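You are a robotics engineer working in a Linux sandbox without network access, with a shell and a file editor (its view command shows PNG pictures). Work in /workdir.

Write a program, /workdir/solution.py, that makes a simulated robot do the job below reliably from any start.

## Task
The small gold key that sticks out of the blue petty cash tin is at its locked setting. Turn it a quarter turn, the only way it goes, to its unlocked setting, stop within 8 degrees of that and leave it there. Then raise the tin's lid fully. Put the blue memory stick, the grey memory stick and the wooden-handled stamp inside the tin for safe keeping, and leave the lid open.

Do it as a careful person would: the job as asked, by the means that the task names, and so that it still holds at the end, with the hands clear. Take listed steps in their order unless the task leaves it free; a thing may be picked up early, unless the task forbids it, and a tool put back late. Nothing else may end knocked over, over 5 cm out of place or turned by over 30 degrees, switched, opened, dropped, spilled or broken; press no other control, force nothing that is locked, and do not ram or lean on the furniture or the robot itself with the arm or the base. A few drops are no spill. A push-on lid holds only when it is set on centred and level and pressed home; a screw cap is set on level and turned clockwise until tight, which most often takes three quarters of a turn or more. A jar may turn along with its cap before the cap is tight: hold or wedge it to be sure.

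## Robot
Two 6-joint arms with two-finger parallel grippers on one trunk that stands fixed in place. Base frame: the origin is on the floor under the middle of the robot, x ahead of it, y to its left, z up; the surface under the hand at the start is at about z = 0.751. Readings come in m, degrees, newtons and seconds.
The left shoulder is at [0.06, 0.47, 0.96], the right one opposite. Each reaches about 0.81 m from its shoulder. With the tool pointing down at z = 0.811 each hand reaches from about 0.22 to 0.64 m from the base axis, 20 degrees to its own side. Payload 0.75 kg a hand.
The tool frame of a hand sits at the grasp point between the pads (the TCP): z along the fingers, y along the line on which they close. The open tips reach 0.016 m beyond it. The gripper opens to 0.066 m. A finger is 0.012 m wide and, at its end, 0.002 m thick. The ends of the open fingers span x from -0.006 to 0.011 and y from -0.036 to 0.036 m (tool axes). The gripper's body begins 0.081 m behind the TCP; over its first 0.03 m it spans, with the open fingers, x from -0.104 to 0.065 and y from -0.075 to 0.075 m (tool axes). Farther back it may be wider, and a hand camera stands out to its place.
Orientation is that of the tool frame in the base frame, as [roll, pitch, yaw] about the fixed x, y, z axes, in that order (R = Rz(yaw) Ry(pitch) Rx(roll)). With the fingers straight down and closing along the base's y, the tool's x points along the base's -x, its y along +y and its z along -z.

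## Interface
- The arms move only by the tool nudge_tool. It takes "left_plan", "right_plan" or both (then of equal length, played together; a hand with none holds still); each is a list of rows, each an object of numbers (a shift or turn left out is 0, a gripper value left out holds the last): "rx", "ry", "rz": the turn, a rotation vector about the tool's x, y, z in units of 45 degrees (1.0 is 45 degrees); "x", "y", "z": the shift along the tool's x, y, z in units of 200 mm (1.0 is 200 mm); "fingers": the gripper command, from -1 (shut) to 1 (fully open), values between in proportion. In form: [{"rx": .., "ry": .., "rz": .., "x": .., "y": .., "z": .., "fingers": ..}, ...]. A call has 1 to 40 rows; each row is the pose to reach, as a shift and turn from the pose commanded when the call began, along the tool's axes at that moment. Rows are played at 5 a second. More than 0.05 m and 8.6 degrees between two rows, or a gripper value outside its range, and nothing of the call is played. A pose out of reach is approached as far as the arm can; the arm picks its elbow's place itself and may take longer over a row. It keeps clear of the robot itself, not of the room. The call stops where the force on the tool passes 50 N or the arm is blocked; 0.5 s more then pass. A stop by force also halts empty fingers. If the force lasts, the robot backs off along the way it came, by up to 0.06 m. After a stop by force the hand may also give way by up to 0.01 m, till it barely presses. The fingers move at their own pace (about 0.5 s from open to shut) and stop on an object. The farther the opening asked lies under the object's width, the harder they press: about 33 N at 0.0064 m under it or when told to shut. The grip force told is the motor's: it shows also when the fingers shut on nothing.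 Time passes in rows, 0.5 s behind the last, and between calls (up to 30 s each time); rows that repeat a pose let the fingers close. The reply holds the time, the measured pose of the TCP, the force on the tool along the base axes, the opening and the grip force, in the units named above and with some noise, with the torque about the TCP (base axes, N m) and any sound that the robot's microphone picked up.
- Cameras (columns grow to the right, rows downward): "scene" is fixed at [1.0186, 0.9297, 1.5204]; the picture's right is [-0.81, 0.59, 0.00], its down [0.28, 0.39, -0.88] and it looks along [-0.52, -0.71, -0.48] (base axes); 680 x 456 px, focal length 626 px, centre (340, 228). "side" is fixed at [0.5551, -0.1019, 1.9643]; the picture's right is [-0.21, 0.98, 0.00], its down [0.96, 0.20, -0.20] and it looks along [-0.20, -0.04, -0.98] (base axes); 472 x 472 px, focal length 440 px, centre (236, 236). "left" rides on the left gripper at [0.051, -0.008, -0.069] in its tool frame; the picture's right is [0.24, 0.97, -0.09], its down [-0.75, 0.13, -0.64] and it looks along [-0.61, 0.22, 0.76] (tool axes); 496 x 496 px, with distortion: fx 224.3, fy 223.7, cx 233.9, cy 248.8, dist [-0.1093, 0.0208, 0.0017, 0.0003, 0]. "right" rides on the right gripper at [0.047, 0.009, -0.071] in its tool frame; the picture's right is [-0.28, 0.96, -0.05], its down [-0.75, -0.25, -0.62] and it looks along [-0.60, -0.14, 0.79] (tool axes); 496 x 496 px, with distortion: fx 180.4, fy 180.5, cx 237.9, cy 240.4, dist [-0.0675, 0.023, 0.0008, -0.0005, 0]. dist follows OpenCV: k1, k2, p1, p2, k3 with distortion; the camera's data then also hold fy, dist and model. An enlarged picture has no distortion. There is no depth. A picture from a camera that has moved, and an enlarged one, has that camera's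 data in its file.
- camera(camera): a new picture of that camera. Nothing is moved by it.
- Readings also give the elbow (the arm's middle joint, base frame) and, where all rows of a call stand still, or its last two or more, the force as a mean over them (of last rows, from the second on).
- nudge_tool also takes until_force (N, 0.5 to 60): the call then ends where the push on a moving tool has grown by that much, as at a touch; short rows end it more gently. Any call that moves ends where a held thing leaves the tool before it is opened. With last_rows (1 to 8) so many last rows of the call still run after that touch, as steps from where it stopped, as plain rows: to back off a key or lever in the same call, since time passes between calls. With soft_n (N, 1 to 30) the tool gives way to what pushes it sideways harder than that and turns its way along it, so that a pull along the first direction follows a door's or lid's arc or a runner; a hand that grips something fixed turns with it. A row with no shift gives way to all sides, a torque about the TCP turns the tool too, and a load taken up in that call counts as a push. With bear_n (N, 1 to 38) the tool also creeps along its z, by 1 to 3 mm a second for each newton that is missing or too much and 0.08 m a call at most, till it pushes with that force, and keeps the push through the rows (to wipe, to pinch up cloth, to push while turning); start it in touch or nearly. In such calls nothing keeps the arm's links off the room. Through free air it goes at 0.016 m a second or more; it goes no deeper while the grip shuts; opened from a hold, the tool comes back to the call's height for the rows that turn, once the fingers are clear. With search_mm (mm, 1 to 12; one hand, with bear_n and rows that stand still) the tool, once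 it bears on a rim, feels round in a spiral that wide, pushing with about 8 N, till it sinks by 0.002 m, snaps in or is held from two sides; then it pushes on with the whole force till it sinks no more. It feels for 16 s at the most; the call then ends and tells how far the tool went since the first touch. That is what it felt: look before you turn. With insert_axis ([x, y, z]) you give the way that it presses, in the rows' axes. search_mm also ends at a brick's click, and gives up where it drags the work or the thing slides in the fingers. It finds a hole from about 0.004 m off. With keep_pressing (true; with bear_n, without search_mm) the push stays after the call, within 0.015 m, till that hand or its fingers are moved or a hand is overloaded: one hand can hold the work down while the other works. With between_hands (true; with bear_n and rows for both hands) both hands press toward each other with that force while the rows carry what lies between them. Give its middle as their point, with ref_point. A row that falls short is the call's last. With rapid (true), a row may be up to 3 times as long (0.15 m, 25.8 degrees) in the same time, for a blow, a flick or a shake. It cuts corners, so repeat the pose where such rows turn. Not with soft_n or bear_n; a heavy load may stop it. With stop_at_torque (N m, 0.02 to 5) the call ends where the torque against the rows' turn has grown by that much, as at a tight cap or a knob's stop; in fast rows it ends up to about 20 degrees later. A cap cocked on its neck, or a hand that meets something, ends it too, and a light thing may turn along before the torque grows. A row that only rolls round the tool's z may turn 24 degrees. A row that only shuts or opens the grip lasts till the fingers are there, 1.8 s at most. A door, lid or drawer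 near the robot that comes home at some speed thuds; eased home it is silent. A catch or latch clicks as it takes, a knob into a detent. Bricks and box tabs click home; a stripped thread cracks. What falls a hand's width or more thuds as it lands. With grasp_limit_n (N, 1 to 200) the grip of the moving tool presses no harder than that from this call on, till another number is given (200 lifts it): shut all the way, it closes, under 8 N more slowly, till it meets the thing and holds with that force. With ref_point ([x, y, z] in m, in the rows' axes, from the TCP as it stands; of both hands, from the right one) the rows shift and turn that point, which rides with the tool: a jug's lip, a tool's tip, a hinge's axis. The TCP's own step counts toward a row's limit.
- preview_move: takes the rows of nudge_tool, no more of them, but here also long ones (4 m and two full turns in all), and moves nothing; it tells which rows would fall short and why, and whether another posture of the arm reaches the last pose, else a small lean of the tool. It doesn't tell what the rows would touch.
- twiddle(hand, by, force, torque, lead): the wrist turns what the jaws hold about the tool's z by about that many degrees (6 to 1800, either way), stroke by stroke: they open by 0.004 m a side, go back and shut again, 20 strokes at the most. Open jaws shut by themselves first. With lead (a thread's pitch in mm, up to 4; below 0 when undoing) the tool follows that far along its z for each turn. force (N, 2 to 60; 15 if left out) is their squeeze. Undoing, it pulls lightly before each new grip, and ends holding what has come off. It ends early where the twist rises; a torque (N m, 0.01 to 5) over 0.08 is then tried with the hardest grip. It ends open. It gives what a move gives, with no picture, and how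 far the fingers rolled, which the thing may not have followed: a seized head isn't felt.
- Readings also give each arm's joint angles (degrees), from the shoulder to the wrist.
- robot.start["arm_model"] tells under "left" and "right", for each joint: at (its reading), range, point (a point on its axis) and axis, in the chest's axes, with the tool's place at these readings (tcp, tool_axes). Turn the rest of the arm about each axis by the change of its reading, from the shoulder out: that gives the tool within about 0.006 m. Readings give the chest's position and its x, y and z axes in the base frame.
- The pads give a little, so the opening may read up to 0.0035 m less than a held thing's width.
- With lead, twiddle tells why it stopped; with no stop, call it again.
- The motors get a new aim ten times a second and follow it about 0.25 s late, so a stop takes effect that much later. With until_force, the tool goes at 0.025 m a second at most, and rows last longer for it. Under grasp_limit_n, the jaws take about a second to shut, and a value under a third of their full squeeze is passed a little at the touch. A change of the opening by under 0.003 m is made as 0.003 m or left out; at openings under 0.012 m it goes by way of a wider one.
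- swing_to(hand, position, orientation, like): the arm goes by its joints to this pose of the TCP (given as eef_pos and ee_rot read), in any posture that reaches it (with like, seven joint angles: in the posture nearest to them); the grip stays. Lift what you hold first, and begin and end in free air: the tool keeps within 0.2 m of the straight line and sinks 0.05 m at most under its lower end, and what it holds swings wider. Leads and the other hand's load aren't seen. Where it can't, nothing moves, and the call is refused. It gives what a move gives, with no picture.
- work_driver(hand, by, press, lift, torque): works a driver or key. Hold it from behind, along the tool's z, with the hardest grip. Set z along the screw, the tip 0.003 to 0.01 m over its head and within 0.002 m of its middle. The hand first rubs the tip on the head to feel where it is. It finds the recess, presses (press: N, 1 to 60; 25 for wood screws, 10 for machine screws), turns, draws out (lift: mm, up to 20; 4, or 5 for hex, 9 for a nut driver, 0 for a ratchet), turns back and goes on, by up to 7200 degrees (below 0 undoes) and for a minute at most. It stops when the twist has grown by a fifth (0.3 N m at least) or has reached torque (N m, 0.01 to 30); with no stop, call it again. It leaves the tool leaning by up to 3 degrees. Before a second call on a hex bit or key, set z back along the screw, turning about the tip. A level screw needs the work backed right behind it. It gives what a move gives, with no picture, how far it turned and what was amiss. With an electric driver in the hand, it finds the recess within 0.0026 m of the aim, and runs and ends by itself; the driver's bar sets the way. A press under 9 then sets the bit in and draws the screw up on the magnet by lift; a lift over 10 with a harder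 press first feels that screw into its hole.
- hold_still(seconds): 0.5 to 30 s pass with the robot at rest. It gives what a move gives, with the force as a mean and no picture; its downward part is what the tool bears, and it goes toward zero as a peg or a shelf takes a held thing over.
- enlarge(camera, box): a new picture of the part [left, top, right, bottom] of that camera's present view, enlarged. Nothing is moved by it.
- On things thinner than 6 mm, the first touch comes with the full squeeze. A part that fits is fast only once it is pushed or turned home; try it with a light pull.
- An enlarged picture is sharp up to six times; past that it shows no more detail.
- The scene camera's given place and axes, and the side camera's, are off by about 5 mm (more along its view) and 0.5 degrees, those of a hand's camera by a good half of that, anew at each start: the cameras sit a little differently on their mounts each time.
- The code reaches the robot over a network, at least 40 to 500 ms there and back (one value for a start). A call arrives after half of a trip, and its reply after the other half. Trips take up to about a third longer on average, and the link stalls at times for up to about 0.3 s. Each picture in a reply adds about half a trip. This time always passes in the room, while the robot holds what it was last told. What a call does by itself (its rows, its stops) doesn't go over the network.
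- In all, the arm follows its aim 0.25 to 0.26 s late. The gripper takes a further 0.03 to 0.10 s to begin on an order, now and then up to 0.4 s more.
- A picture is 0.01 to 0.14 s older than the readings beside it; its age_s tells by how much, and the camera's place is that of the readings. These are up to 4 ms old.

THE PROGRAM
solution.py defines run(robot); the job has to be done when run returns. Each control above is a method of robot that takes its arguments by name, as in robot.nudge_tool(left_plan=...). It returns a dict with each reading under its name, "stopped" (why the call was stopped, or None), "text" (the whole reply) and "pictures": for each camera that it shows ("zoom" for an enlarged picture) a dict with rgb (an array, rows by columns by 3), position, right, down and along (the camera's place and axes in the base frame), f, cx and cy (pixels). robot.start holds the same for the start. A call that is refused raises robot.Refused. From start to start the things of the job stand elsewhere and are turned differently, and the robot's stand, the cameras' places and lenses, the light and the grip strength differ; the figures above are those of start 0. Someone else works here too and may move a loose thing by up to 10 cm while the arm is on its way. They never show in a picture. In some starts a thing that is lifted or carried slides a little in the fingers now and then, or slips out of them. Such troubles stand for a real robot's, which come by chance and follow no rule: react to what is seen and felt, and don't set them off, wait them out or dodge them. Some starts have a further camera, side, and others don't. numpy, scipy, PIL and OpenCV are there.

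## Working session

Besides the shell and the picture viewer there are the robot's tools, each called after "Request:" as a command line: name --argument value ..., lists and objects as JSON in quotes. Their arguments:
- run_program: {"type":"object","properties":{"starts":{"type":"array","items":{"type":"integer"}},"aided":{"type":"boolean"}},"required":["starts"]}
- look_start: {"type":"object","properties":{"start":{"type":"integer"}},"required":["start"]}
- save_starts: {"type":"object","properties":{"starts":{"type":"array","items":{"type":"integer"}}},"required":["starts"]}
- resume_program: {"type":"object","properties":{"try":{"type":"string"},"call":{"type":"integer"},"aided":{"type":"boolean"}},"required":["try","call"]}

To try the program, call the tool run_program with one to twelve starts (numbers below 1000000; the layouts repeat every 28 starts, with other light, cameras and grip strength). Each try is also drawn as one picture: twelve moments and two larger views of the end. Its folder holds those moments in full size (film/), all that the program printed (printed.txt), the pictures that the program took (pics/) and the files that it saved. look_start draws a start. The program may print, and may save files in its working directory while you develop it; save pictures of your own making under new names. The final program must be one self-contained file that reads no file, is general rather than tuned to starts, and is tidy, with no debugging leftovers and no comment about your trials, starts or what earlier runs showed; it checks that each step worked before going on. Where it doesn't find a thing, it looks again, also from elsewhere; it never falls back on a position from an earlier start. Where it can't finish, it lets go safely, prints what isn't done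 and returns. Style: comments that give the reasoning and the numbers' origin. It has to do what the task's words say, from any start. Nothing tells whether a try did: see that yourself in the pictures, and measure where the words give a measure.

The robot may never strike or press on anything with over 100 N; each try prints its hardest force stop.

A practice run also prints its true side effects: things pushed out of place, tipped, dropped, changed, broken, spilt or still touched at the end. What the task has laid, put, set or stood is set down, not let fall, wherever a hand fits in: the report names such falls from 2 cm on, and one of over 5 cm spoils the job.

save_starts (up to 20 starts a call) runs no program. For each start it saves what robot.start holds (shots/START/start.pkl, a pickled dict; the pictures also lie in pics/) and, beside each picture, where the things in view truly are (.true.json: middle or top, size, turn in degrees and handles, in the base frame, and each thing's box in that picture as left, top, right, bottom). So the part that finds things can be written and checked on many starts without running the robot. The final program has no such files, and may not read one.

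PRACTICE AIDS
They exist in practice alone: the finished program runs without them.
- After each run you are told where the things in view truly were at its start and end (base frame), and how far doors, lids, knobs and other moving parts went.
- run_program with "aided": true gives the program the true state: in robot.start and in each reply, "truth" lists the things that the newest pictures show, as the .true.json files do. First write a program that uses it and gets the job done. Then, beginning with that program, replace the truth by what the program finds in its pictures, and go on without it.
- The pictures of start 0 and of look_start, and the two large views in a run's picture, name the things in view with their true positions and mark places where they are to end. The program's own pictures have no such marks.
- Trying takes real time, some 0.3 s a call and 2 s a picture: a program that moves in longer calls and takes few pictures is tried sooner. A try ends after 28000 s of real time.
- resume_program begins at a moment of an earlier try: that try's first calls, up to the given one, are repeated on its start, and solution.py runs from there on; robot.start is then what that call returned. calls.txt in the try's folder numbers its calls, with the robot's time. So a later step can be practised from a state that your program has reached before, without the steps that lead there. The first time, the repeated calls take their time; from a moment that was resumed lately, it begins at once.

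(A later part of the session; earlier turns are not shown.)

```bash
cd /workdir && ls . src dev runs && wc -l src/*.py
```

```text
.:
dev
pics
runs
shots
solution.py
src
start0

dev:
an3.py
an4.py
e1.py
e2.py
e3.py
e4.py
e5.py
e6.py
e7.py
e8.py
e9.py
e9b.py
e9h.py
fitfinger.py
fitshape.py
hooks.py
jerr.py
lib0.py
lib1.py
load.py
m0.png
m1.png
mont.py
mount.pkl
rep.py
summ.py
summ2.py
t_chain.py
t_job.py
t_reach.py
t_scene.py
tips.py
v.png

runs:
003_start0
004_start0
005_start0
005_start31
006_start0
007_start23
007_start9
008_start0
009_start32
009_start33
009_start35
009_start40
009_start41
009_start43
009_start45
009_start46
009_start48
009_start51
009_start54
009_start55
011_start23
011_start40
011_start46
012_start23
012_start40
013_start0
013_start23
014_start23

src:
10_base.py
20_view.py
30_arm.py
40_tin.py
60_job.py
   95 src/10_base.py
  111 src/20_view.py
  172 src/30_arm.py
  218 src/40_tin.py
  232 src/60_job.py
  828 total
```

```bash
cd /workdir && cat src/10_base.py src/20_view.py src/30_arm.py
```

```text
"""Unlock the petty cash tin, raise its lid and put two memory sticks and a stamp into it.

Lengths are in metres and angles in degrees. The sizes of the things and of the fingers are
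measured ones; where anything stands is found anew from the pictures.
"""
import itertools
import warnings

import cv2
import numpy as np
from scipy import ndimage
from scipy.optimize import least_squares, minimize
from scipy.spatial.transform import Rotation

X, Y, UP = np.eye(3)


class Failure(Exception):
    """A step could not be done."""


# ---------------------------------------------------------------- geometry

def unit(v):
    v = np.asarray(v, float)
    return v / np.linalg.norm(v)


def turn(vector):
    """The rotation matrix of a rotation vector."""
    return cv2.Rodrigues(np.radians(np.asarray(vector, float)))[0]


def rot(axis, angle):
    return turn(unit(axis) * angle)


def rotvec(R):
    return np.degrees(cv2.Rodrigues(np.ascontiguousarray(R))[0].ravel())


def frame(z, x):
    """Axes with the given z, and x as near to the given one as it can be."""
    z = unit(z)
    x = unit(np.asarray(x, float) - z * np.dot(x, z))
    return np.column_stack([x, np.cross(z, x), z])


def heading(v):
    return np.degrees(np.arctan2(v[1], v[0]))


def wrap(angle, period=360.0):
    return (angle + period / 2) % period - period / 2


def box_corners(low, high):
    return np.array([[x, y, z] for x in (low[0], high[0]) for y in (low[1], high[1])
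                     for z in (low[2], high[2])], float)


class Pose:
    """A place and axes; calling it takes points from its own axes to the outer ones."""

    def __init__(self, p, R):
        self.p, self.R = np.array(p, float), np.array(R, float)

    def __call__(self, points):
        return np.asarray(points, float) @ self.R.T + self.p

    def __mul__(self, other):
        return Pose(self(other.p), self.R @ other.R)

    def inverse(self):
        return Pose(-self.R.T @ self.p, self.R.T)

    def local(self, points):
        return (np.asarray(points, float) - self.p) @ self.R

    def shifted(self, by):
        return Pose(self.p + by, self.R)

    def toward(self, other, part):
        return Pose(self.p + (other.p - self.p) * part,
                    turn(rotvec(other.R @ self.R.T) * part) @ self.R)

    def gap(self, other):
        """Distance and angle to another pose."""
        return np.linalg.norm(other.p - self.p), np.linalg.norm(rotvec(other.R @ self.R.T))


def level_pose(p, yaw):
    return Pose(p, rot(UP, yaw))


# ---------------------------------------------------------------- pictures

class View:
    """An undistorted picture with the pose of its camera (axes: right, down, along)."""

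    def __init__(self, picture, kind, arm=None):
        self.kind, self.arm = kind, arm
        self.rgb = np.array(picture["rgb"], np.float32)
        self.height, self.width = self.rgb.shape[:2]
        self.f, self.centre = picture["f"], np.array([picture["cx"], picture["cy"]]) - 0.5
        u, _, vt = np.linalg.svd(np.column_stack([picture[k] for k in ("right", "down", "along")]))
        self.pose = self.mount = Pose(picture["position"], u @ vt)
        if kind == "hand":
            self.read_q, self.opening, self.tool = arm.read_q, arm.width, arm.reading
            self.mount = arm.reading.inverse() * self.pose
        self.hidden = np.zeros((self.height, self.width), bool)
        # Desk, paper and walls are grey or white, so the commonest hue among the bright,
        # pale pixels is the camera's colour cast.
        few = self.rgb[::4, ::4].reshape(-1, 3) + 1
        pale = few[(few.max(1) < 1.5 * few.min(1)) & (few.mean(1) > 70) & (few.max(1) < 252)]
        if len(pale) > 200:
            self.rgb /= np.median(pale / pale.mean(1, keepdims=True), axis=0)
        self.grey = self.rgb.mean(2)
        r, g, b = np.moveaxis(cv2.GaussianBlur(self.rgb, (0, 0), 0.8), 2, 0)
        # Ratios don't change with the light; the 20 keeps the grain of dark parts out.
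        self.blue = (b - np.maximum(r, g)) / (b + 20)
        self.warm = (r - b) / (r + 20)

    def project(self, points):
        local = self.pose.local(points)
        return local[..., :2] / np.maximum(local[..., 2:], 0.005) * self.f + self.centre

    def ray(self, pixels):
        flat = (np.asarray(pixels, float) - self.centre) / self.f
        return np.concatenate([flat, np.ones(flat.shape[:-1] + (1,))], -1) @ self.pose.R.T

    def on_level(self, pixels, z):
        """Where the rays of these pixels meet the level plane at height z."""
        ray = self.ray(pixels)
        return self.pose.p + ray * (z - self.pose.p[2]) / np.minimum(ray[..., 2:], -1e-3)

    def scale(self, point):
        """Pixels per metre at a point."""
        return self.f / max(self.pose.local(point)[2], 0.005)

    def shows(self, pixels, margin=1):
        x, y = pixels[..., 0], pixels[..., 1]
        inside = (x >= margin) & (y >= margin) & (x < self.width - margin) & (y < self.height - margin)
        return inside & ~self.hidden[np.clip(y, 0, self.height - 1).astype(int),
                                     np.clip(x, 0, self.width - 1).astype(int)]

    def cover(self, *solids):
        """The mask of convex solids, each given by its corners."""
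        mask = np.zeros((self.height, self.width), np.uint8)
        for corners in solids:
            hull = cv2.convexHull(np.clip(self.project(corners), -1e4, 1e4).astype(np.float32))
            cv2.fillConvexPoly(mask, np.round(hull * 8).astype(np.int32), 1, shift=3)
        return mask > 0


def sample(image, pixels):
    return ndimage.map_coordinates(image, [pixels[..., 1], pixels[..., 0]], order=1, mode="nearest")


def grow(mask, by):
    """A mask widened (or, below zero, narrowed) by so many pixels."""
    size = 2 * int(round(abs(by))) + 1
    disc = cv2.getStructuringElement(cv2.MORPH_ELLIPSE, (size, size))
    return (cv2.dilate if by > 0 else cv2.erode)(mask.astype(np.uint8), disc) > 0


def blobs(mask, least):
    """The connected parts of a mask that have at least so many pixels, largest first."""
    count, labels, stats, _ = cv2.connectedComponentsWithStats(mask.astype(np.uint8))
    order = sorted(range(1, count), key=lambda i: -stats[i, cv2.CC_STAT_AREA])
    return [labels == i for i in order if stats[i, cv2.CC_STAT_AREA] >= least]


def pixels_of(mask):
    return np.argwhere(mask)[:, ::-1].astype(float)


def outline(view, pose, corners, spacing):
    """Points of a convex solid (in its own axes) along its outline, and the outward normals."""
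    pixels = view.project(pose(corners))
    order = cv2.convexHull(pixels.astype(np.float32), returnPoints=False).ravel()
    order = np.append(order, order[0])
    sides = np.diff(pixels[order], axis=0)
    lengths = np.linalg.norm(sides, axis=1) + 1e-9
    run = np.append(0, np.cumsum(lengths))
    at = np.linspace(0, run[-1], int(np.clip(run[-1] / spacing, 24, 500)), endpoint=False)
    i = np.searchsorted(run, at, side="right") - 1
    part = ((at - run[i]) / lengths[i])[:, None]
    normals = sides[i] @ [[0, -1], [1, 0]] / lengths[i, None]
    normals *= np.sign(np.sum(normals * (pixels[order[i]] - pixels.mean(0)), axis=1))[:, None]
    return corners[order[i]] * (1 - part) + corners[order[i + 1]] * part, normals


def best_on_lines(score, steps, least):
    """Where the score peaks along each search line, nearer peaks first, and on which lines it does."""
    best = np.argmax(score * np.exp(-(steps / steps[-1]) ** 2), axis=1)
    peak = np.take_along_axis(score, best[:, None], 1)
    weight = np.maximum(score - 0.6 * peak, 0) * (np.abs(steps - steps[best, None]) < 2.1)
    return weight @ steps / (weight.sum(1) + 1e-9), peak[:, 0] > least


def jacobian(function, x, steps):
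    base = function(x)
    return np.stack([(function(x + d) - base) / d.sum() for d in np.diag(steps)], -1)


# ---------------------------------------------------------------- the arm

OPEN = 0.066   # the gripper's full opening
TIP = 0.016    # how far the fingertips reach beyond the TCP
PAD_X = 0.003  # the middle of the pads lies this far along the tool's x


def finger_corners(width, side, length):
    """The end of a finger, a wedge, in tool axes; side is -1 or 1."""
    return np.array([[PAD_X + s * (0.005 + 0.255 * d),
                      side * (width / 2 + 0.0535 * d + outer * (0.0017 + 0.242 * d)), TIP - d]
                     for d in (0, length) for s in (-1, 1) for outer in (0, 1)])


class Linkage:
    """The kinematics of one arm: waist, shoulder, elbow and a wrist whose three axes meet."""

    # The joints' axes with all of them at zero, where forearm and hand point straight up.
    AXES = np.array([-UP, Y, Y, -UP, Y, -UP])

    def __init__(self, start, side):
        model = start["arm_model"][side]
        self.low, self.high = np.delete(model["range"], 2, 0).T  # the third reading never moves
        shoulder, elbow, wrist = np.array(model["point"])[[1, 3, 5]]
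        self.lengths = np.linalg.norm([elbow - shoulder, wrist - elbow, model["tcp"] - wrist], axis=1)
        self.shoulder = shoulder + start["chest position"]
        # The upper arm is cranked, so the arm is straight where the elbow reads this angle.
        bend = np.degrees(np.arccos(unit(elbow - shoulder) @ unit(wrist - elbow)))
        self.crank = model["at"][3] - bend

    def chain(self, q):
        """The tool's pose, and a point and the direction of each joint's axis."""
        upper, fore, hand = self.lengths
        links = [0 * UP, rot(Y, self.crank) @ UP * upper, UP * fore, 0 * UP, 0 * UP, UP * hand]
        R, points, axes = np.eye(3), [self.shoulder], []
        for axis, angle, link in zip(self.AXES, q, links):
            axes.append(R @ axis)
            R = R @ turn(axis * angle)
            points.append(points[-1] + R @ link)
        return Pose(points[-1], R), np.array(points[:-1]), np.array(axes)

    def pose(self, q):
        return self.chain(q)[0]

    def solve(self, poses):
        """The joint angles along a path, elbow up; out of reach, those of the arm stretched that way."""
        upper, fore, hand = self.lengths
        R = np.array([pose.R for pose in poses])
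        wrist = np.array([pose.p for pose in poses]) - hand * R[:, :, 2] - self.shoulder
        far = np.linalg.norm(wrist, axis=1)
        waist = np.arctan2(wrist[:, 1], wrist[:, 0])
        bend = np.arccos(np.clip((far ** 2 - upper ** 2 - fore ** 2) / (2 * upper * fore), -1, 1))
        lean = np.arccos(wrist[:, 2] / far) - np.arctan2(fore * np.sin(bend), upper + fore * np.cos(bend))
        M = Rotation.from_euler("ZY", np.c_[waist, lean + bend]).inv().as_matrix() @ R
        q = np.c_[-waist, lean, bend, -np.arctan2(M[:, 1, 2], M[:, 0, 2]),
                  np.arccos(np.clip(M[:, 2, 2], -1, 1)), -np.arctan2(M[:, 2, 1], -M[:, 2, 0])]
        return np.degrees(np.unwrap(q, axis=0)) + [0, -self.crank, self.crank, 0, 0, 0]

    def room(self, path):
        """The fewest degrees left on a path to a joint's limit, or to a straight elbow or wrist."""
        return min((path - self.low).min(), (self.high - path).min(),
                   (path[:, 2].min() - self.crank - 9) / 3, (path[:, 4].min() - 12) / 2)

    def weight(self, q):
        """The torque of the arm's own weight on each joint, in N m."""
        pose, points, axes = self.chain(q)
        masses = [(0.85, points[2], 2), (0.6, points[4], 3), (0.9, pose([0, 0, -0.1]), 6)]
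        return sum(9.81 * kg * np.sum(np.cross(at - points, UP) * axes, axis=1) * (np.arange(6) < by)
                   for kg, at, by in masses)


class Arm(Linkage):
    """Moves one arm to true poses, allowing for sag, friction and misread joint angles."""

    # Measured on each joint: it gives by SAG degrees per N m of weight, and friction holds it
    # short of its aim by DRAG degrees plus LOADED_DRAG per N m.
    SAG = np.array([0, 0.155, 0.10, 0.46, 0.6, 0])
    DRAG = np.array([0.17, 0.64, 0.45, 0.2, 0.3, 0.2])
    LOADED_DRAG = np.array([0, 0.055, 0, 0.04, 0, 0])

    def __init__(self, robot, side):
        super().__init__(robot.start, side)
        self.robot, self.side = robot, side
        self.misread = np.zeros(6)  # true joint angles less those read; learnt from the pictures
        self.read(robot.start)
        self.at_start = self.reading
        self.aim = None  # the pose last commanded, from which the rows of a call count

    def read(self, reply):
        def value(name):
            return reply[f"{self.side}_{name}"]
        self.reading = Pose(value("eef_pos"),
                            Rotation.from_euler("xyz", value("ee_rot"), degrees=True).as_matrix())
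        self.read_q = self.solve([self.reading])[0]
        self.width, self.force = value("grip_width"), np.array(value("wrist_force"))
        return reply

    @property
    def q(self):
        return self.read_q + self.misread

    @property
    def now(self):
        return self.pose(self.q)

    def command_for(self, q, way):
        """The pose to command so that the joints, turning the given ways, get to q."""
        weight = self.weight(q)
        return self.pose(q - self.misread + self.SAG * weight
                         + (self.DRAG + self.LOADED_DRAG * np.abs(weight)) * way)

    def take_aim(self):
        """Command the present pose outright, for when the last aim isn't known."""
        self.aim = self.command_for(self.q, 0)
        with warnings.catch_warnings():
            warnings.simplefilter("ignore")  # a level tool is in gimbal lock, which does no harm
            angles = Rotation.from_matrix(self.aim.R).as_euler("xyz", degrees=True)
        try:
            self.read(self.robot.swing_to(hand=self.side, position=self.aim.p.tolist(),
                                          orientation=angles.tolist()))
        except self.robot.Refused:
            self.aim = self.reading

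    def send(self, rows, **options):
        return self.read(self.robot.nudge_tool(**{self.side + "_plan": rows}, **options))

    def play(self, path, width=None):
        """Go through these joint angles, one a row. Tells whether the arm got through."""
        if self.aim is None:
            self.take_aim()
        aims, last = [self.aim], self.q
        for q in path:
            before, aim = aims[-1], self.command_for(q, np.clip((q - last) / 0.08, -1, 1))
            shift, angle = before.gap(aim)
            parts = int(max(shift / 0.045, angle / 8)) + 1  # a row may go 0.05 m and 8.6 degrees
            aims += [before.toward(aim, (k + 1) / parts) for k in range(parts)]
            last = q
        for first in range(1, len(aims), 40):
            rows = []
            for aim in aims[first:first + 40]:
                step = self.aim.inverse() * aim
                numbers = np.r_[step.p / 0.2, rotvec(step.R) / 45].tolist()
                rows.append(dict(zip(("x", "y", "z", "rx", "ry", "rz"), numbers)))
                if width is not None:
                    rows[-1]["fingers"] = 2 * width / OPEN - 1
            self.aim = None if self.send(rows)["stopped"] else aim
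            if self.aim is None:
                return False
        return True

    def move(self, *goals, speed=0.12, width=None):
        """Go in straight lines through the goals, at so many m/s (and 250 degrees to the metre)."""
        poses = [self.now]
        for goal in goals:
            start = poses[-1]
            shift, angle = start.gap(goal)
            rows = int(max(shift, angle / 250) / speed * 5) + 1
            poses += [start.toward(goal, (k + 1) / rows) for k in range(rows)]
        path = self.solve(poses)
        if self.room(path) < min(-2.5, self.room(path[:1])):
            raise Failure("a pose is out of the arm's reach")
        return self.play(path[1:], width)

    def sweep(self, q, width=None):
        """Go to these joint angles with all joints turning evenly."""
        rows = int(max(np.abs(q - self.q).max() / 6.5, self.now.gap(self.pose(q))[0] / 0.03)) + 1
        return self.play(np.linspace(self.q, q, rows + 1)[1:], width)

    def grip(self, width, force=200):
        self.send([{"fingers": 2 * width / OPEN - 1}], grasp_limit_n=force)
```

```bash
cd /workdir && cat src/40_tin.py src/60_job.py
```

```text
# ---------------------------------------------------------------- the tin
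# Its axes: the origin in the middle of its foot, x along the hinge, y toward the key, z up.

def tin_shell(*levels):
    """Corners of a stack of rounded rectangles, each given as (height, inset from the rim)."""
    arc = np.radians([0, 30, 60, 90])
    return np.array([[sx * (0.1175 - inset + 0.0075 * np.cos(a)), sy * (0.0765 - inset + 0.0075 * np.sin(a)), z]
                     for z, inset in levels for sx in (-1, 1) for sy in (-1, 1) for a in arc])


HALF_LENGTH, HALF_DEPTH, RIM = 0.125, 0.084, 0.0535
HINGE = np.array([0, -0.0865, 0.054])
LOCK = np.array([0, 0.084, 0.033])
CIRCLE = np.array([[np.cos(a), np.sin(a)] for a in np.radians(np.arange(0, 360, 20))])
BODY, LID, KEY = 0, 1, 2
BLUE_PARTS = [(BODY, tin_shell((0, 0.0077), (0.004, 0.0057), (RIM, 0))),
              (LID, tin_shell((RIM, 0), (0.075, 0.0025), (0.077, 0.004), (0.081, 0.0125))),
              (LID, box_corners([-0.033, 0.083, 0.0565], [0.033, 0.0915, 0.0635]))]
METAL_PARTS = [(BODY, LOCK + [[0.0085 * c, y, 0.0085 * s] for c, s in CIRCLE for y in (-0.002, 0.002)]),
               (KEY, LOCK + [[x, 0.0175 + 0.011 * c, 0.011 * s] for c, s in CIRCLE for x in (-0.001, 0.001)])]


class Belief:
    """A Kalman filter over the tin's pose and the errors of the arm and the cameras.

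    The joint readings put a level hand up to 3 cm from where it is. The tin is a large target
    of known shape, so every picture of it also calibrates the arm.
    """

    JOINTS, TIN, YAW, SIZE, LID_ANGLE, KEY_ANGLE = slice(0, 6), slice(6, 10), 9, 10, 11, 12
    CAMERA = {"hand": slice(13, 19), "scene": slice(19, 25), "side": slice(25, 31)}
    SPREAD = np.r_[1.5, 1, 1, 2.5, 1.5, 1.5, [0.03] * 3, 6, 0.01, 0.1, 0.1,
                   [0.003] * 3, [0.3] * 3, ([0.006] * 3 + [0.5] * 3) * 2]

    def __init__(self):
        self.x = np.zeros(len(self.SPREAD))
        self.cov = np.diag(self.SPREAD ** 2)

    def copy(self):
        twin = Belief()
        twin.x, twin.cov = self.x.copy(), self.cov.copy()
        return twin

    def loosen(self, part, by):
        """Note that a part of the state may have changed by about so much."""
        extra = np.zeros(len(self.x))
        extra[part] = by
        self.cov = self.cov + np.diag(extra ** 2)

    def spread(self, part):
        return np.sqrt(np.diag(self.cov)[part])

    def forget_tin(self, place):
        """Begin anew with the tin at about (x, y, z, yaw)."""
        self.x[self.TIN] = place
        self.loosen(self.TIN, self.SPREAD[self.TIN])

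    @property
    def tin(self):
        return level_pose(self.x[6:9], self.x[9])

    def placed(self, points, part=BODY, x=None):
        """Points of a part of the tin, given as with lid shut and key upright, in the base frame."""
        x = self.x if x is None else x
        points, part = np.asarray(points, float), np.asarray(part)[..., None]
        on_lid = HINGE + (points - HINGE) @ turn([x[self.LID_ANGLE], 0, 0]).T
        on_key = LOCK + (points - LOCK) @ turn([0, x[self.KEY_ANGLE], 0]).T
        points = np.where(part == LID, on_lid, np.where(part == KEY, on_key, points))
        return level_pose(x[6:9], x[9])(points * (1 + x[self.SIZE]))

    def set_camera(self, view, x=None):
        """Give the view its camera's true pose."""
        x = self.x if x is None else x
        error = x[self.CAMERA[view.kind]]
        view.pose = Pose(view.mount.p + error[:3], turn(error[3:]) @ view.mount.R)
        if view.kind == "hand":
            view.tool = view.arm.pose(view.read_q + x[self.JOINTS])
            view.pose = view.tool * view.pose
        return view

    def refine(self, x, misfit, tolerance):
        """The state and covariance that best fit both this belief and a misfit (in pixels)."""
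        prior = np.linalg.inv(self.cov / np.outer(self.SPREAD, self.SPREAD))
        for _ in range(2):
            base, J = misfit(x), jacobian(misfit, x, self.SPREAD * 0.01) * self.SPREAD
            step = np.zeros(len(x))
            for _ in range(5):
                # Neighbouring edge points share their errors, so all together count as 25.
                weight = min(1, 25 / len(base)) / (tolerance ** 2 + (base + J @ step) ** 2)
                normal = prior + J.T @ (J * weight[:, None])
                step = -np.linalg.solve(normal, prior @ ((x - self.x) / self.SPREAD) + J.T @ (weight * base))
            x = x + step * self.SPREAD
        return x, np.linalg.inv(normal) * np.outer(self.SPREAD, self.SPREAD)

    def match(self, view, find_edges, reach):
        """Fit a model to the edges in a view, coarse to fine.

        Gives the belief that follows, and the share of the model's edge that was found.
        """
        fitted = self.copy()
        for reach in [*np.geomspace(max(reach, 4), 4, 6), 3]:
            points, normals, found, sought = find_edges(self.set_camera(view, fitted.x), fitted, reach)
            if len(found) < 20:
                return self, 0.0

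            def misfit(x):
                return np.sum((self.set_camera(view, x).project(points(x)) - found) * normals, axis=1)
            fitted.x, fitted.cov = self.refine(fitted.x, misfit, reach / 8)
        return fitted, np.sum(np.abs(misfit(fitted.x)) < 1.2) / sought


def tin_edges(view, belief, reach):
    """Look across the tin's expected outlines for where the blue ends, and for the lid's seam."""
    def solids(parts):
        return [view.cover(belief.placed(corners, part)) for part, corners in parts]
    blue, metal = solids(BLUE_PARTS), solids(METAL_PARTS)
    seen = np.any(blue, axis=0) & (view.blue > 0.12)
    level = np.median(view.blue[seen]) if seen.any() else 0.3
    excess = cv2.GaussianBlur(view.rgb[..., 2] - view.rgb[..., :2].max(2), (0, 0), 0.8)
    steps = np.arange(-int(reach) - 4, int(reach) + 4.1, 0.5)
    eye = belief.tin.local(view.pose.p)
    rows, sought = [], 0

    def seek(part, points, normals, seam=False):
        nonlocal sought
        pixels = view.project(belief.placed(points, part))
        lines = pixels[:, None] + normals[:, None] * steps[:, None]
        hue, shown = sample(view.blue, lines) / level, view.shows(lines)
        usable = shown[:, :-16] & shown[:, 16:]
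        if seam:
            light = sample(view.rgb[..., 2], lines)
            score = 1 - light[:, 8:-8] / (np.minimum(light[:, :-16], light[:, 16:]) + 1)
            usable &= (hue[:, :-16] > 0.5) & (hue[:, 16:] > 0.5)
        else:
            along = sample(excess, lines)
            score = (along[:, 6:-10] - along[:, 10:-6]) / (np.abs(along[:, 2:-14]) + 15)
            usable &= (hue[:, 2:-14] > 0.5) & (hue[:, 14:-2] < 0.35)
        offset, good = best_on_lines(score * usable, steps[8:-8], 0.2)
        sought += view.shows(pixels, 4).sum()
        rows.append(np.c_[points, np.full(len(points), part), normals, pixels + normals * offset[:, None]][good])

    def covered(masks, pixels):
        return np.any([sample(mask.view(np.uint8), pixels) > 0 for mask in masks], axis=0)

    for i, (part, corners) in enumerate(BLUE_PARTS + METAL_PARTS):
        points, normals = outline(view, lambda p: belief.placed(p, part), corners, 4 if i < 3 else 2)
        beside = view.project(belief.placed(points, part)) + 2 * normals
        if i < len(blue):
            free = ~covered(blue[:i] + blue[i + 1:] + metal, beside)
            free &= (points[:, 2] > 0.005) | (eye[2] > 0.005)  # from below, its stand hides the foot
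            seek(part, points[free], normals[free])
        elif eye[1] > HALF_DEPTH:
            free = covered(blue, beside) & ~covered(metal, beside)
            seek(part, points[free], -normals[free])
    if belief.x[belief.LID_ANGLE] < 0.5:
        run = np.linspace(0.04, 0.115, 20)  # the lip hides the middle of the seam
        for axis, half in ((0, HALF_LENGTH), (1, HALF_DEPTH)):
            if abs(eye[axis]) > half + 0.3 * abs(eye[2] - RIM) and (axis == 0 or eye[1] > 0):
                points = np.tile([0, 0, RIM], (40, 1))
                points[:, axis] = np.sign(eye[axis]) * (half - 0.0005)
                points[:, 1 - axis] = np.r_[-run[::-1], run] if axis else np.linspace(-0.07, 0.07, 40)
                ends = view.project(belief.placed(points[[0, -1]]))
                seek(BODY, points, np.tile(unit(ends[1] - ends[0]) @ [[0, -1], [1, 0]], (40, 1)), seam=True)
    rows = np.vstack(rows)
    return (lambda x: belief.placed(rows[:, :3], rows[:, 3], x)), rows[:, 4:6], rows[:, 6:], max(sought, 1)


def finger_edges(view, belief, reach):
    """Look across the expected outlines of the open fingertips for where the dark ends."""
    light = cv2.GaussianBlur(view.rgb.max(2), (0, 0), 0.8)
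    steps = np.arange(-int(reach) - 2, int(reach) + 2.1, 0.5)
    both = [outline(view, view.tool, finger_corners(OPEN, side, 0.035), 3) for side in (-1, 1)]
    points, normals = map(np.vstack, zip(*both))
    real = points[:, 2] > TIP - 0.03  # where the model is cut off there is no edge
    points, normals = points[real], normals[real]
    pixels = view.project(view.tool(points))
    along = sample(light, pixels[:, None] + normals[:, None] * steps[:, None])
    offset, good = best_on_lines((along[:, 6:-2] - along[:, 2:-6]) / (along[:, :-8] + 40), steps[4:-4], 0.15)
    found = pixels + normals * offset[:, None]
    return (lambda x: view.tool(points[good])), normals[good], found[good], len(points)


def tin_guesses(view, height=None):
    """Rough places (x, y, z, yaw) of the shut tin: those whose outline best covers a blue patch."""
    shape = np.vstack([corners for _, corners in BLUE_PARTS[:2]])
    middle = np.array([0, 0, 0.04])
    guesses = []
    for blob in blobs(grow(grow(view.blue > 0.17, 2), -3), 300)[:3]:
        blob = ndimage.binary_fill_holes(grow(blob, 1))
        ray = view.ray(pixels_of(blob).mean(0))
        for yaw in range(0, 180, 12):
            depth = 0.8 if height is None else (height + middle[2] - view.pose.p[2]) / min(ray[2], -0.05)
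            for _ in range(3 if height is None else 1):
                place = view.pose.p + ray * depth - middle
                mask = view.cover(level_pose(place, yaw)(shape)) & ~view.hidden
                depth *= np.sqrt((mask.sum() + 1) / blob.sum())
            if 0.6 < place[2] < 1.15 and 0 < place[0] < 1.1 and abs(place[1]) < 1.2:  # on the desk
                guesses.append(((mask & blob).sum() / (mask | blob).sum() * blob.sum() ** 0.2, [*place, yaw]))
    return [np.array(place) for _, place in sorted(guesses, reverse=True)[:5]]


def lock_missing(view, belief):
    """Whether a view shows plain blue where lock and key are believed to be."""
    blue, metal = (belief.set_camera(view).cover(*[belief.placed(corners, part) for part, corners in parts])
                   for parts in (BLUE_PARTS, METAL_PARTS))
    metal &= grow(blue, -1) & ~view.hidden
    facing = belief.tin.local(view.pose.p)[1] > HALF_DEPTH
    return facing and metal.sum() > 10 and np.median(view.blue[metal]) > 0.7 * np.median(view.blue[blue])


def hide_fingers(view):
    """Mark the part of a hand camera's view that the fingers fill."""
    def finger(side):
        bulge = [[x, side * (view.opening / 2 + 0.022), -0.045] for x in (-0.02, 0.026)]
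        return view.tool(np.vstack([finger_corners(view.opening, side, 0.08), bulge]))
    view.hidden = grow(view.cover(finger(-1), finger(1)), 2)


# ---------------------------------------------------------------- the job

FACING = frame(-Y, -UP)  # in the tin's axes: fingers toward its front, hand camera below them


def tips_at(point, R):
    """The tool pose with these axes that puts the middle of the fingertips at a point."""
    return Pose(point - R @ [PAD_X, 0, TIP], R)


class Job:
    def __init__(self, robot):
        self.robot = robot
        self.lenses = robot.start["pictures"]
        self.fixed = [name for name in ("scene", "side") if name in self.lenses]
        self.belief = Belief()
        self.arm = None
        self.looked_from = None

    # ------------------------------------------------------------ looking

    def picture(self, kind, point=None, radius=None):
        """A sharp, undistorted view from a camera: all of it, or of what is around a point."""
        name = self.arm.side if kind == "hand" else kind
        lens = self.lenses[name]
        size = np.array(lens["rgb"].shape[1::-1])
        box = np.r_[0, 0, size]
        if point is not None:
            eye = Pose(lens["position"], np.column_stack([lens[k] for k in ("right", "down", "along")]))
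            if kind == "hand":
                eye = self.arm.now * self.arm.at_start.inverse() * eye
            x, y, depth = eye.local(point)
            if depth > 0.01:
                half = size * np.clip(lens["f"] * radius / depth / size[1], 1 / 12, 0.5)
                middle = np.array([x, y]) * lens["f"] / depth + [lens["cx"], lens["cy"]]
                middle = np.clip(middle, half, size - half)
                box = np.r_[middle - half, middle + half]
        reply = self.robot.enlarge(camera=name, box=[int(round(edge)) for edge in box])
        view = self.belief.set_camera(View(reply["pictures"]["zoom"], kind, self.arm))
        if kind == "hand":
            hide_fingers(view)
        return view

    def believe(self, belief):
        self.belief = belief
        if self.arm:
            self.arm.misread = belief.x[belief.JOINTS].copy()

    def track(self, view, least=0.45):
        """Update the belief from a view of the tin. Tells whether the tin was as expected."""
        belief = self.belief
        if view.kind == "hand":
            # Play in the joints changes their misreading a little as they move.
            moved = np.abs(view.read_q - self.looked_from).max()
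            belief.loosen(belief.JOINTS, min(0.1 + 0.01 * moved, 0.35))
            self.looked_from = view.read_q
        marks = [LOCK, [0, HALF_DEPTH, RIM]]
        J = jacobian(lambda x: belief.set_camera(view, x).project(belief.placed(marks, [BODY, LID], x)),
                     belief.x, belief.SPREAD * 0.01)
        spread = np.sqrt(np.einsum("mik,kl,mil->m", J, belief.cov, J).max())
        fitted, share = belief.match(view, tin_edges, min(2.5 * spread + 6, 60))
        if share >= least:
            self.believe(fitted)
        self.belief.set_camera(view)
        return share >= least

    def search_tin(self, view, height=None):
        """Find the shut tin anywhere in a view, key toward the camera. Tells whether it is there."""
        best, most = None, 0.45
        for guess in tin_guesses(view, height):
            if level_pose(guess[:3], guess[3]).local(view.pose.p)[1] < 0:
                guess[3] -= 180
            belief = self.belief.copy()
            belief.forget_tin(guess)
            belief, share = belief.match(view, tin_edges, 0.03 * view.scale(guess[:3]))
            if share > most:
                best, most = belief, share
            if share > 0.7:
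                break
        if best:
            self.believe(best)
        return best is not None

    def find_tin(self):
        for name in self.fixed:
            if self.search_tin(View(self.lenses[name], name)) or self.search_tin(self.picture(name)):
                view = self.picture(name, self.belief.placed([0, 0, 0.04]), 0.17)
                if self.track(view) or self.search_tin(view):
                    self.belief.x[self.belief.YAW] += 180 * lock_missing(view, self.belief)
                    return
        raise Failure("the tin wasn't found")

    # ------------------------------------------------------------ moving

    def choose(self, options, arm=None):
        """The best of (cost, poses, label): cheap, with room for the joints and clear of things."""
        arm = arm or self.arm
        best, least = None, np.inf
        for cost, poses, label in sorted(options, key=lambda option: option[0]):
            if cost >= least:
                break
            cost += max(0, 5 - arm.room(arm.solve(poses()))) ** 2
            if cost < least:
                best, least = label, cost
        return best, least

    def go(self, *goals, **how):
        if not self.arm.move(*goals, **how):
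            raise Failure("the arm met something on its way")

    def settle(self, goal, within=0.001):
        """Work the hand up to a pose against the joints' friction."""
        for _ in range(3):
            if self.arm.now.gap(goal)[0] < within:
                break
            self.go(goal)

    # ------------------------------------------------------------ the key

    def key_pose(self, lean, angle, back=0.0):
        """The hand on the key's bow, turned by an angle about the lock and drawn back from it.

        Flat pads may pivot on the bow, so the hand may lean in its plane, by one angle before
        the turn and another after it. Leaning out of that plane is a last resort for reach.
        """
        before, after, skew = lean
        pivot, skew = np.interp(angle, [0, 90], [before, after]), np.interp(angle, [45, 90], [skew, 0])
        R = rot(Y, angle) @ rot(UP, skew) @ rot(X, pivot) @ FACING
        return tips_at(self.belief.placed(LOCK + Y * (0.008 + back)), self.belief.tin.R @ R)

    def plan_key(self, arm):
        leans = [(before, after, skew) for before in range(-16, 33, 8) for after in range(-24, 25, 8)
                 for skew in (0, 3, -3, 6, -6, 9, -9)]
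        return self.choose([(abs(lean[0]) / 8 + abs(lean[1]) / 8 + abs(lean[0] - lean[1]) / 8 + lean[2] ** 2 / 4,
                             lambda lean=lean: [self.key_pose(lean, angle, back) for angle, back in
                                                ((0, 0.03), (0, 0), (25, 0), (50, 0), (75, 0), (110, 0), (90, 0.03))],
                             lean) for lean in leans], arm)

    def take_arm(self):
        """Take the arm that can best turn the key, and find how its camera sits."""
        self.arm = min((Arm(self.robot, side) for side in ("left", "right")),
                       key=lambda arm: self.plan_key(arm)[1])
        self.looked_from = self.arm.read_q
        self.calibrate(self.picture("hand"))

    def calibrate(self, view):
        """Learn from a view with the fingers open: the camera's seat by them, the rest by the tin."""
        if self.belief.spread(self.belief.CAMERA["hand"])[0] > 0.002:
            fitted, share = self.belief.match(view, finger_edges, 0.12 * view.f)
            if share > 0.7:
                self.believe(fitted)
            hide_fingers(self.belief.set_camera(view))
        return self.track(view)

    def viewpoint(self, place, pitch):
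        """A reachable pose near a place (in the tin's axes), facing the tin and pitched down."""
        tin = self.belief.tin
        home = unit((self.arm.shoulder - tin(place)) * [1, 1, 0])
        options = []
        for more, yaw, nearer in itertools.product(range(-30, 31, 10), range(-40, 61, 10), (0, 0.03, 0.06, 0.1)):
            pose = Pose(tin(place) + home * nearer, tin.R @ rot(UP, yaw) @ rot(X, pitch + more) @ FACING)
            options.append(((more / 15) ** 2 + (yaw / 20) ** 2 + (nearer / 0.04) ** 2, lambda pose=pose: [pose], pose))
        return self.choose(options)[0]

    def sweep_to(self, pose, width=None):
        if not self.arm.sweep(self.arm.solve([pose])[0], width):
            raise Failure("the arm met something on its way")

    def check_tin(self):
        """Look at the shut tin from the hand; if it has been moved, find it again."""
        view = self.picture("hand")
        if not (self.track(view) or self.search_tin(view, self.belief.tin.p[2])):
            raise Failure("the tin is lost from sight")

    def turn_key(self):
        self.sweep_to(self.viewpoint([-0.03, 0.22, 0.24], 70))
        self.calibrate(self.picture("hand"))
        self.sweep_to(self.viewpoint([0, 0.165, 0.1], 25))
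        self.check_tin()
        lean, _ = self.plan_key(self.arm)
        self.go(self.key_pose(lean, 0, 0.03), width=0.04)
        self.check_tin()
        self.go(self.key_pose(lean, 0), speed=0.04)
        self.settle(self.key_pose(lean, 0))
        self.check_tin()
        self.settle(self.key_pose(lean, 0))
        self.arm.grip(0, 20)
        self.go(*[self.key_pose(lean, angle) for angle in range(0, 109, 6)])
        self.go(*[self.key_pose(lean, angle) for angle in (102, 96)])
        self.arm.grip(0.02)
        self.go(self.key_pose(lean, 90, 0.03), speed=0.06)
        self.belief.x[self.belief.KEY_ANGLE] = 90
        self.belief.loosen(self.belief.KEY_ANGLE, 10)
        self.belief.loosen(self.belief.TIN, [0.003, 0.003, 0, 2])
        self.check_tin()

    # ------------------------------------------------------------ the lid

    def lip_pose(self, lean, angle, back=0.0):
        """The shut fingertips in the corner under the lid's lip, with the lid at an angle."""
        pitch, yaw_shut, yaw_open = lean
        R = (rot(UP, np.interp(angle, [20, 100], [yaw_shut, yaw_open]))
             @ rot(X, np.interp(angle, [10, 70], [0, pitch])) @ rot(Y, 90) @ FACING)
        pose = tips_at(self.belief.placed(HINGE + rot(X, angle) @ [0, 0.171, 0.0005]), self.belief.tin.R @ R)
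        return pose.shifted(-pose.R[:, 2] * back)

    def plan_lid(self):
        leans = itertools.product(range(-20, 31, 10), range(-16, 33, 8), range(-30, 51, 10))
        return self.choose([(((lean[0] - 10) / 15) ** 2 + (lean[1] / 12) ** 2 + (lean[2] / 20) ** 2,
                             lambda lean=lean: [self.lip_pose(lean, 0, 0.03)]
                             + [self.lip_pose(lean, angle) for angle in range(0, 106, 15)],
                             lean) for lean in leans])[0]

    def raise_lid(self):
        lean = self.plan_lid()
        self.go(self.lip_pose(lean, -1.8, 0.035), width=0)
        self.check_tin()
        self.go(self.lip_pose(lean, -1.8), speed=0.04)
        self.settle(self.lip_pose(lean, -1.8))
        for first, last in ((0, 10), (12, 40), (42, 70), (72, 94)):
            self.go(*[self.lip_pose(lean, angle) for angle in range(first, last + 1, 2)])
            self.belief.x[self.belief.LID_ANGLE] = last
            self.belief.loosen(self.belief.LID_ANGLE, 5)
            self.belief.loosen(self.belief.TIN, [0.002, 0.002, 0, 1])
            self.track(self.picture("hand"))
        self.go(self.lip_pose(lean, 94, 0.04))
        self.go(self.lip_pose(lean, 94, 0.15).shifted(UP * 0.02), width=OPEN)
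        self.belief.x[self.belief.LID_ANGLE] = 103
        self.belief.loosen(self.belief.LID_ANGLE, 5)
        self.track(self.picture("hand"))
```

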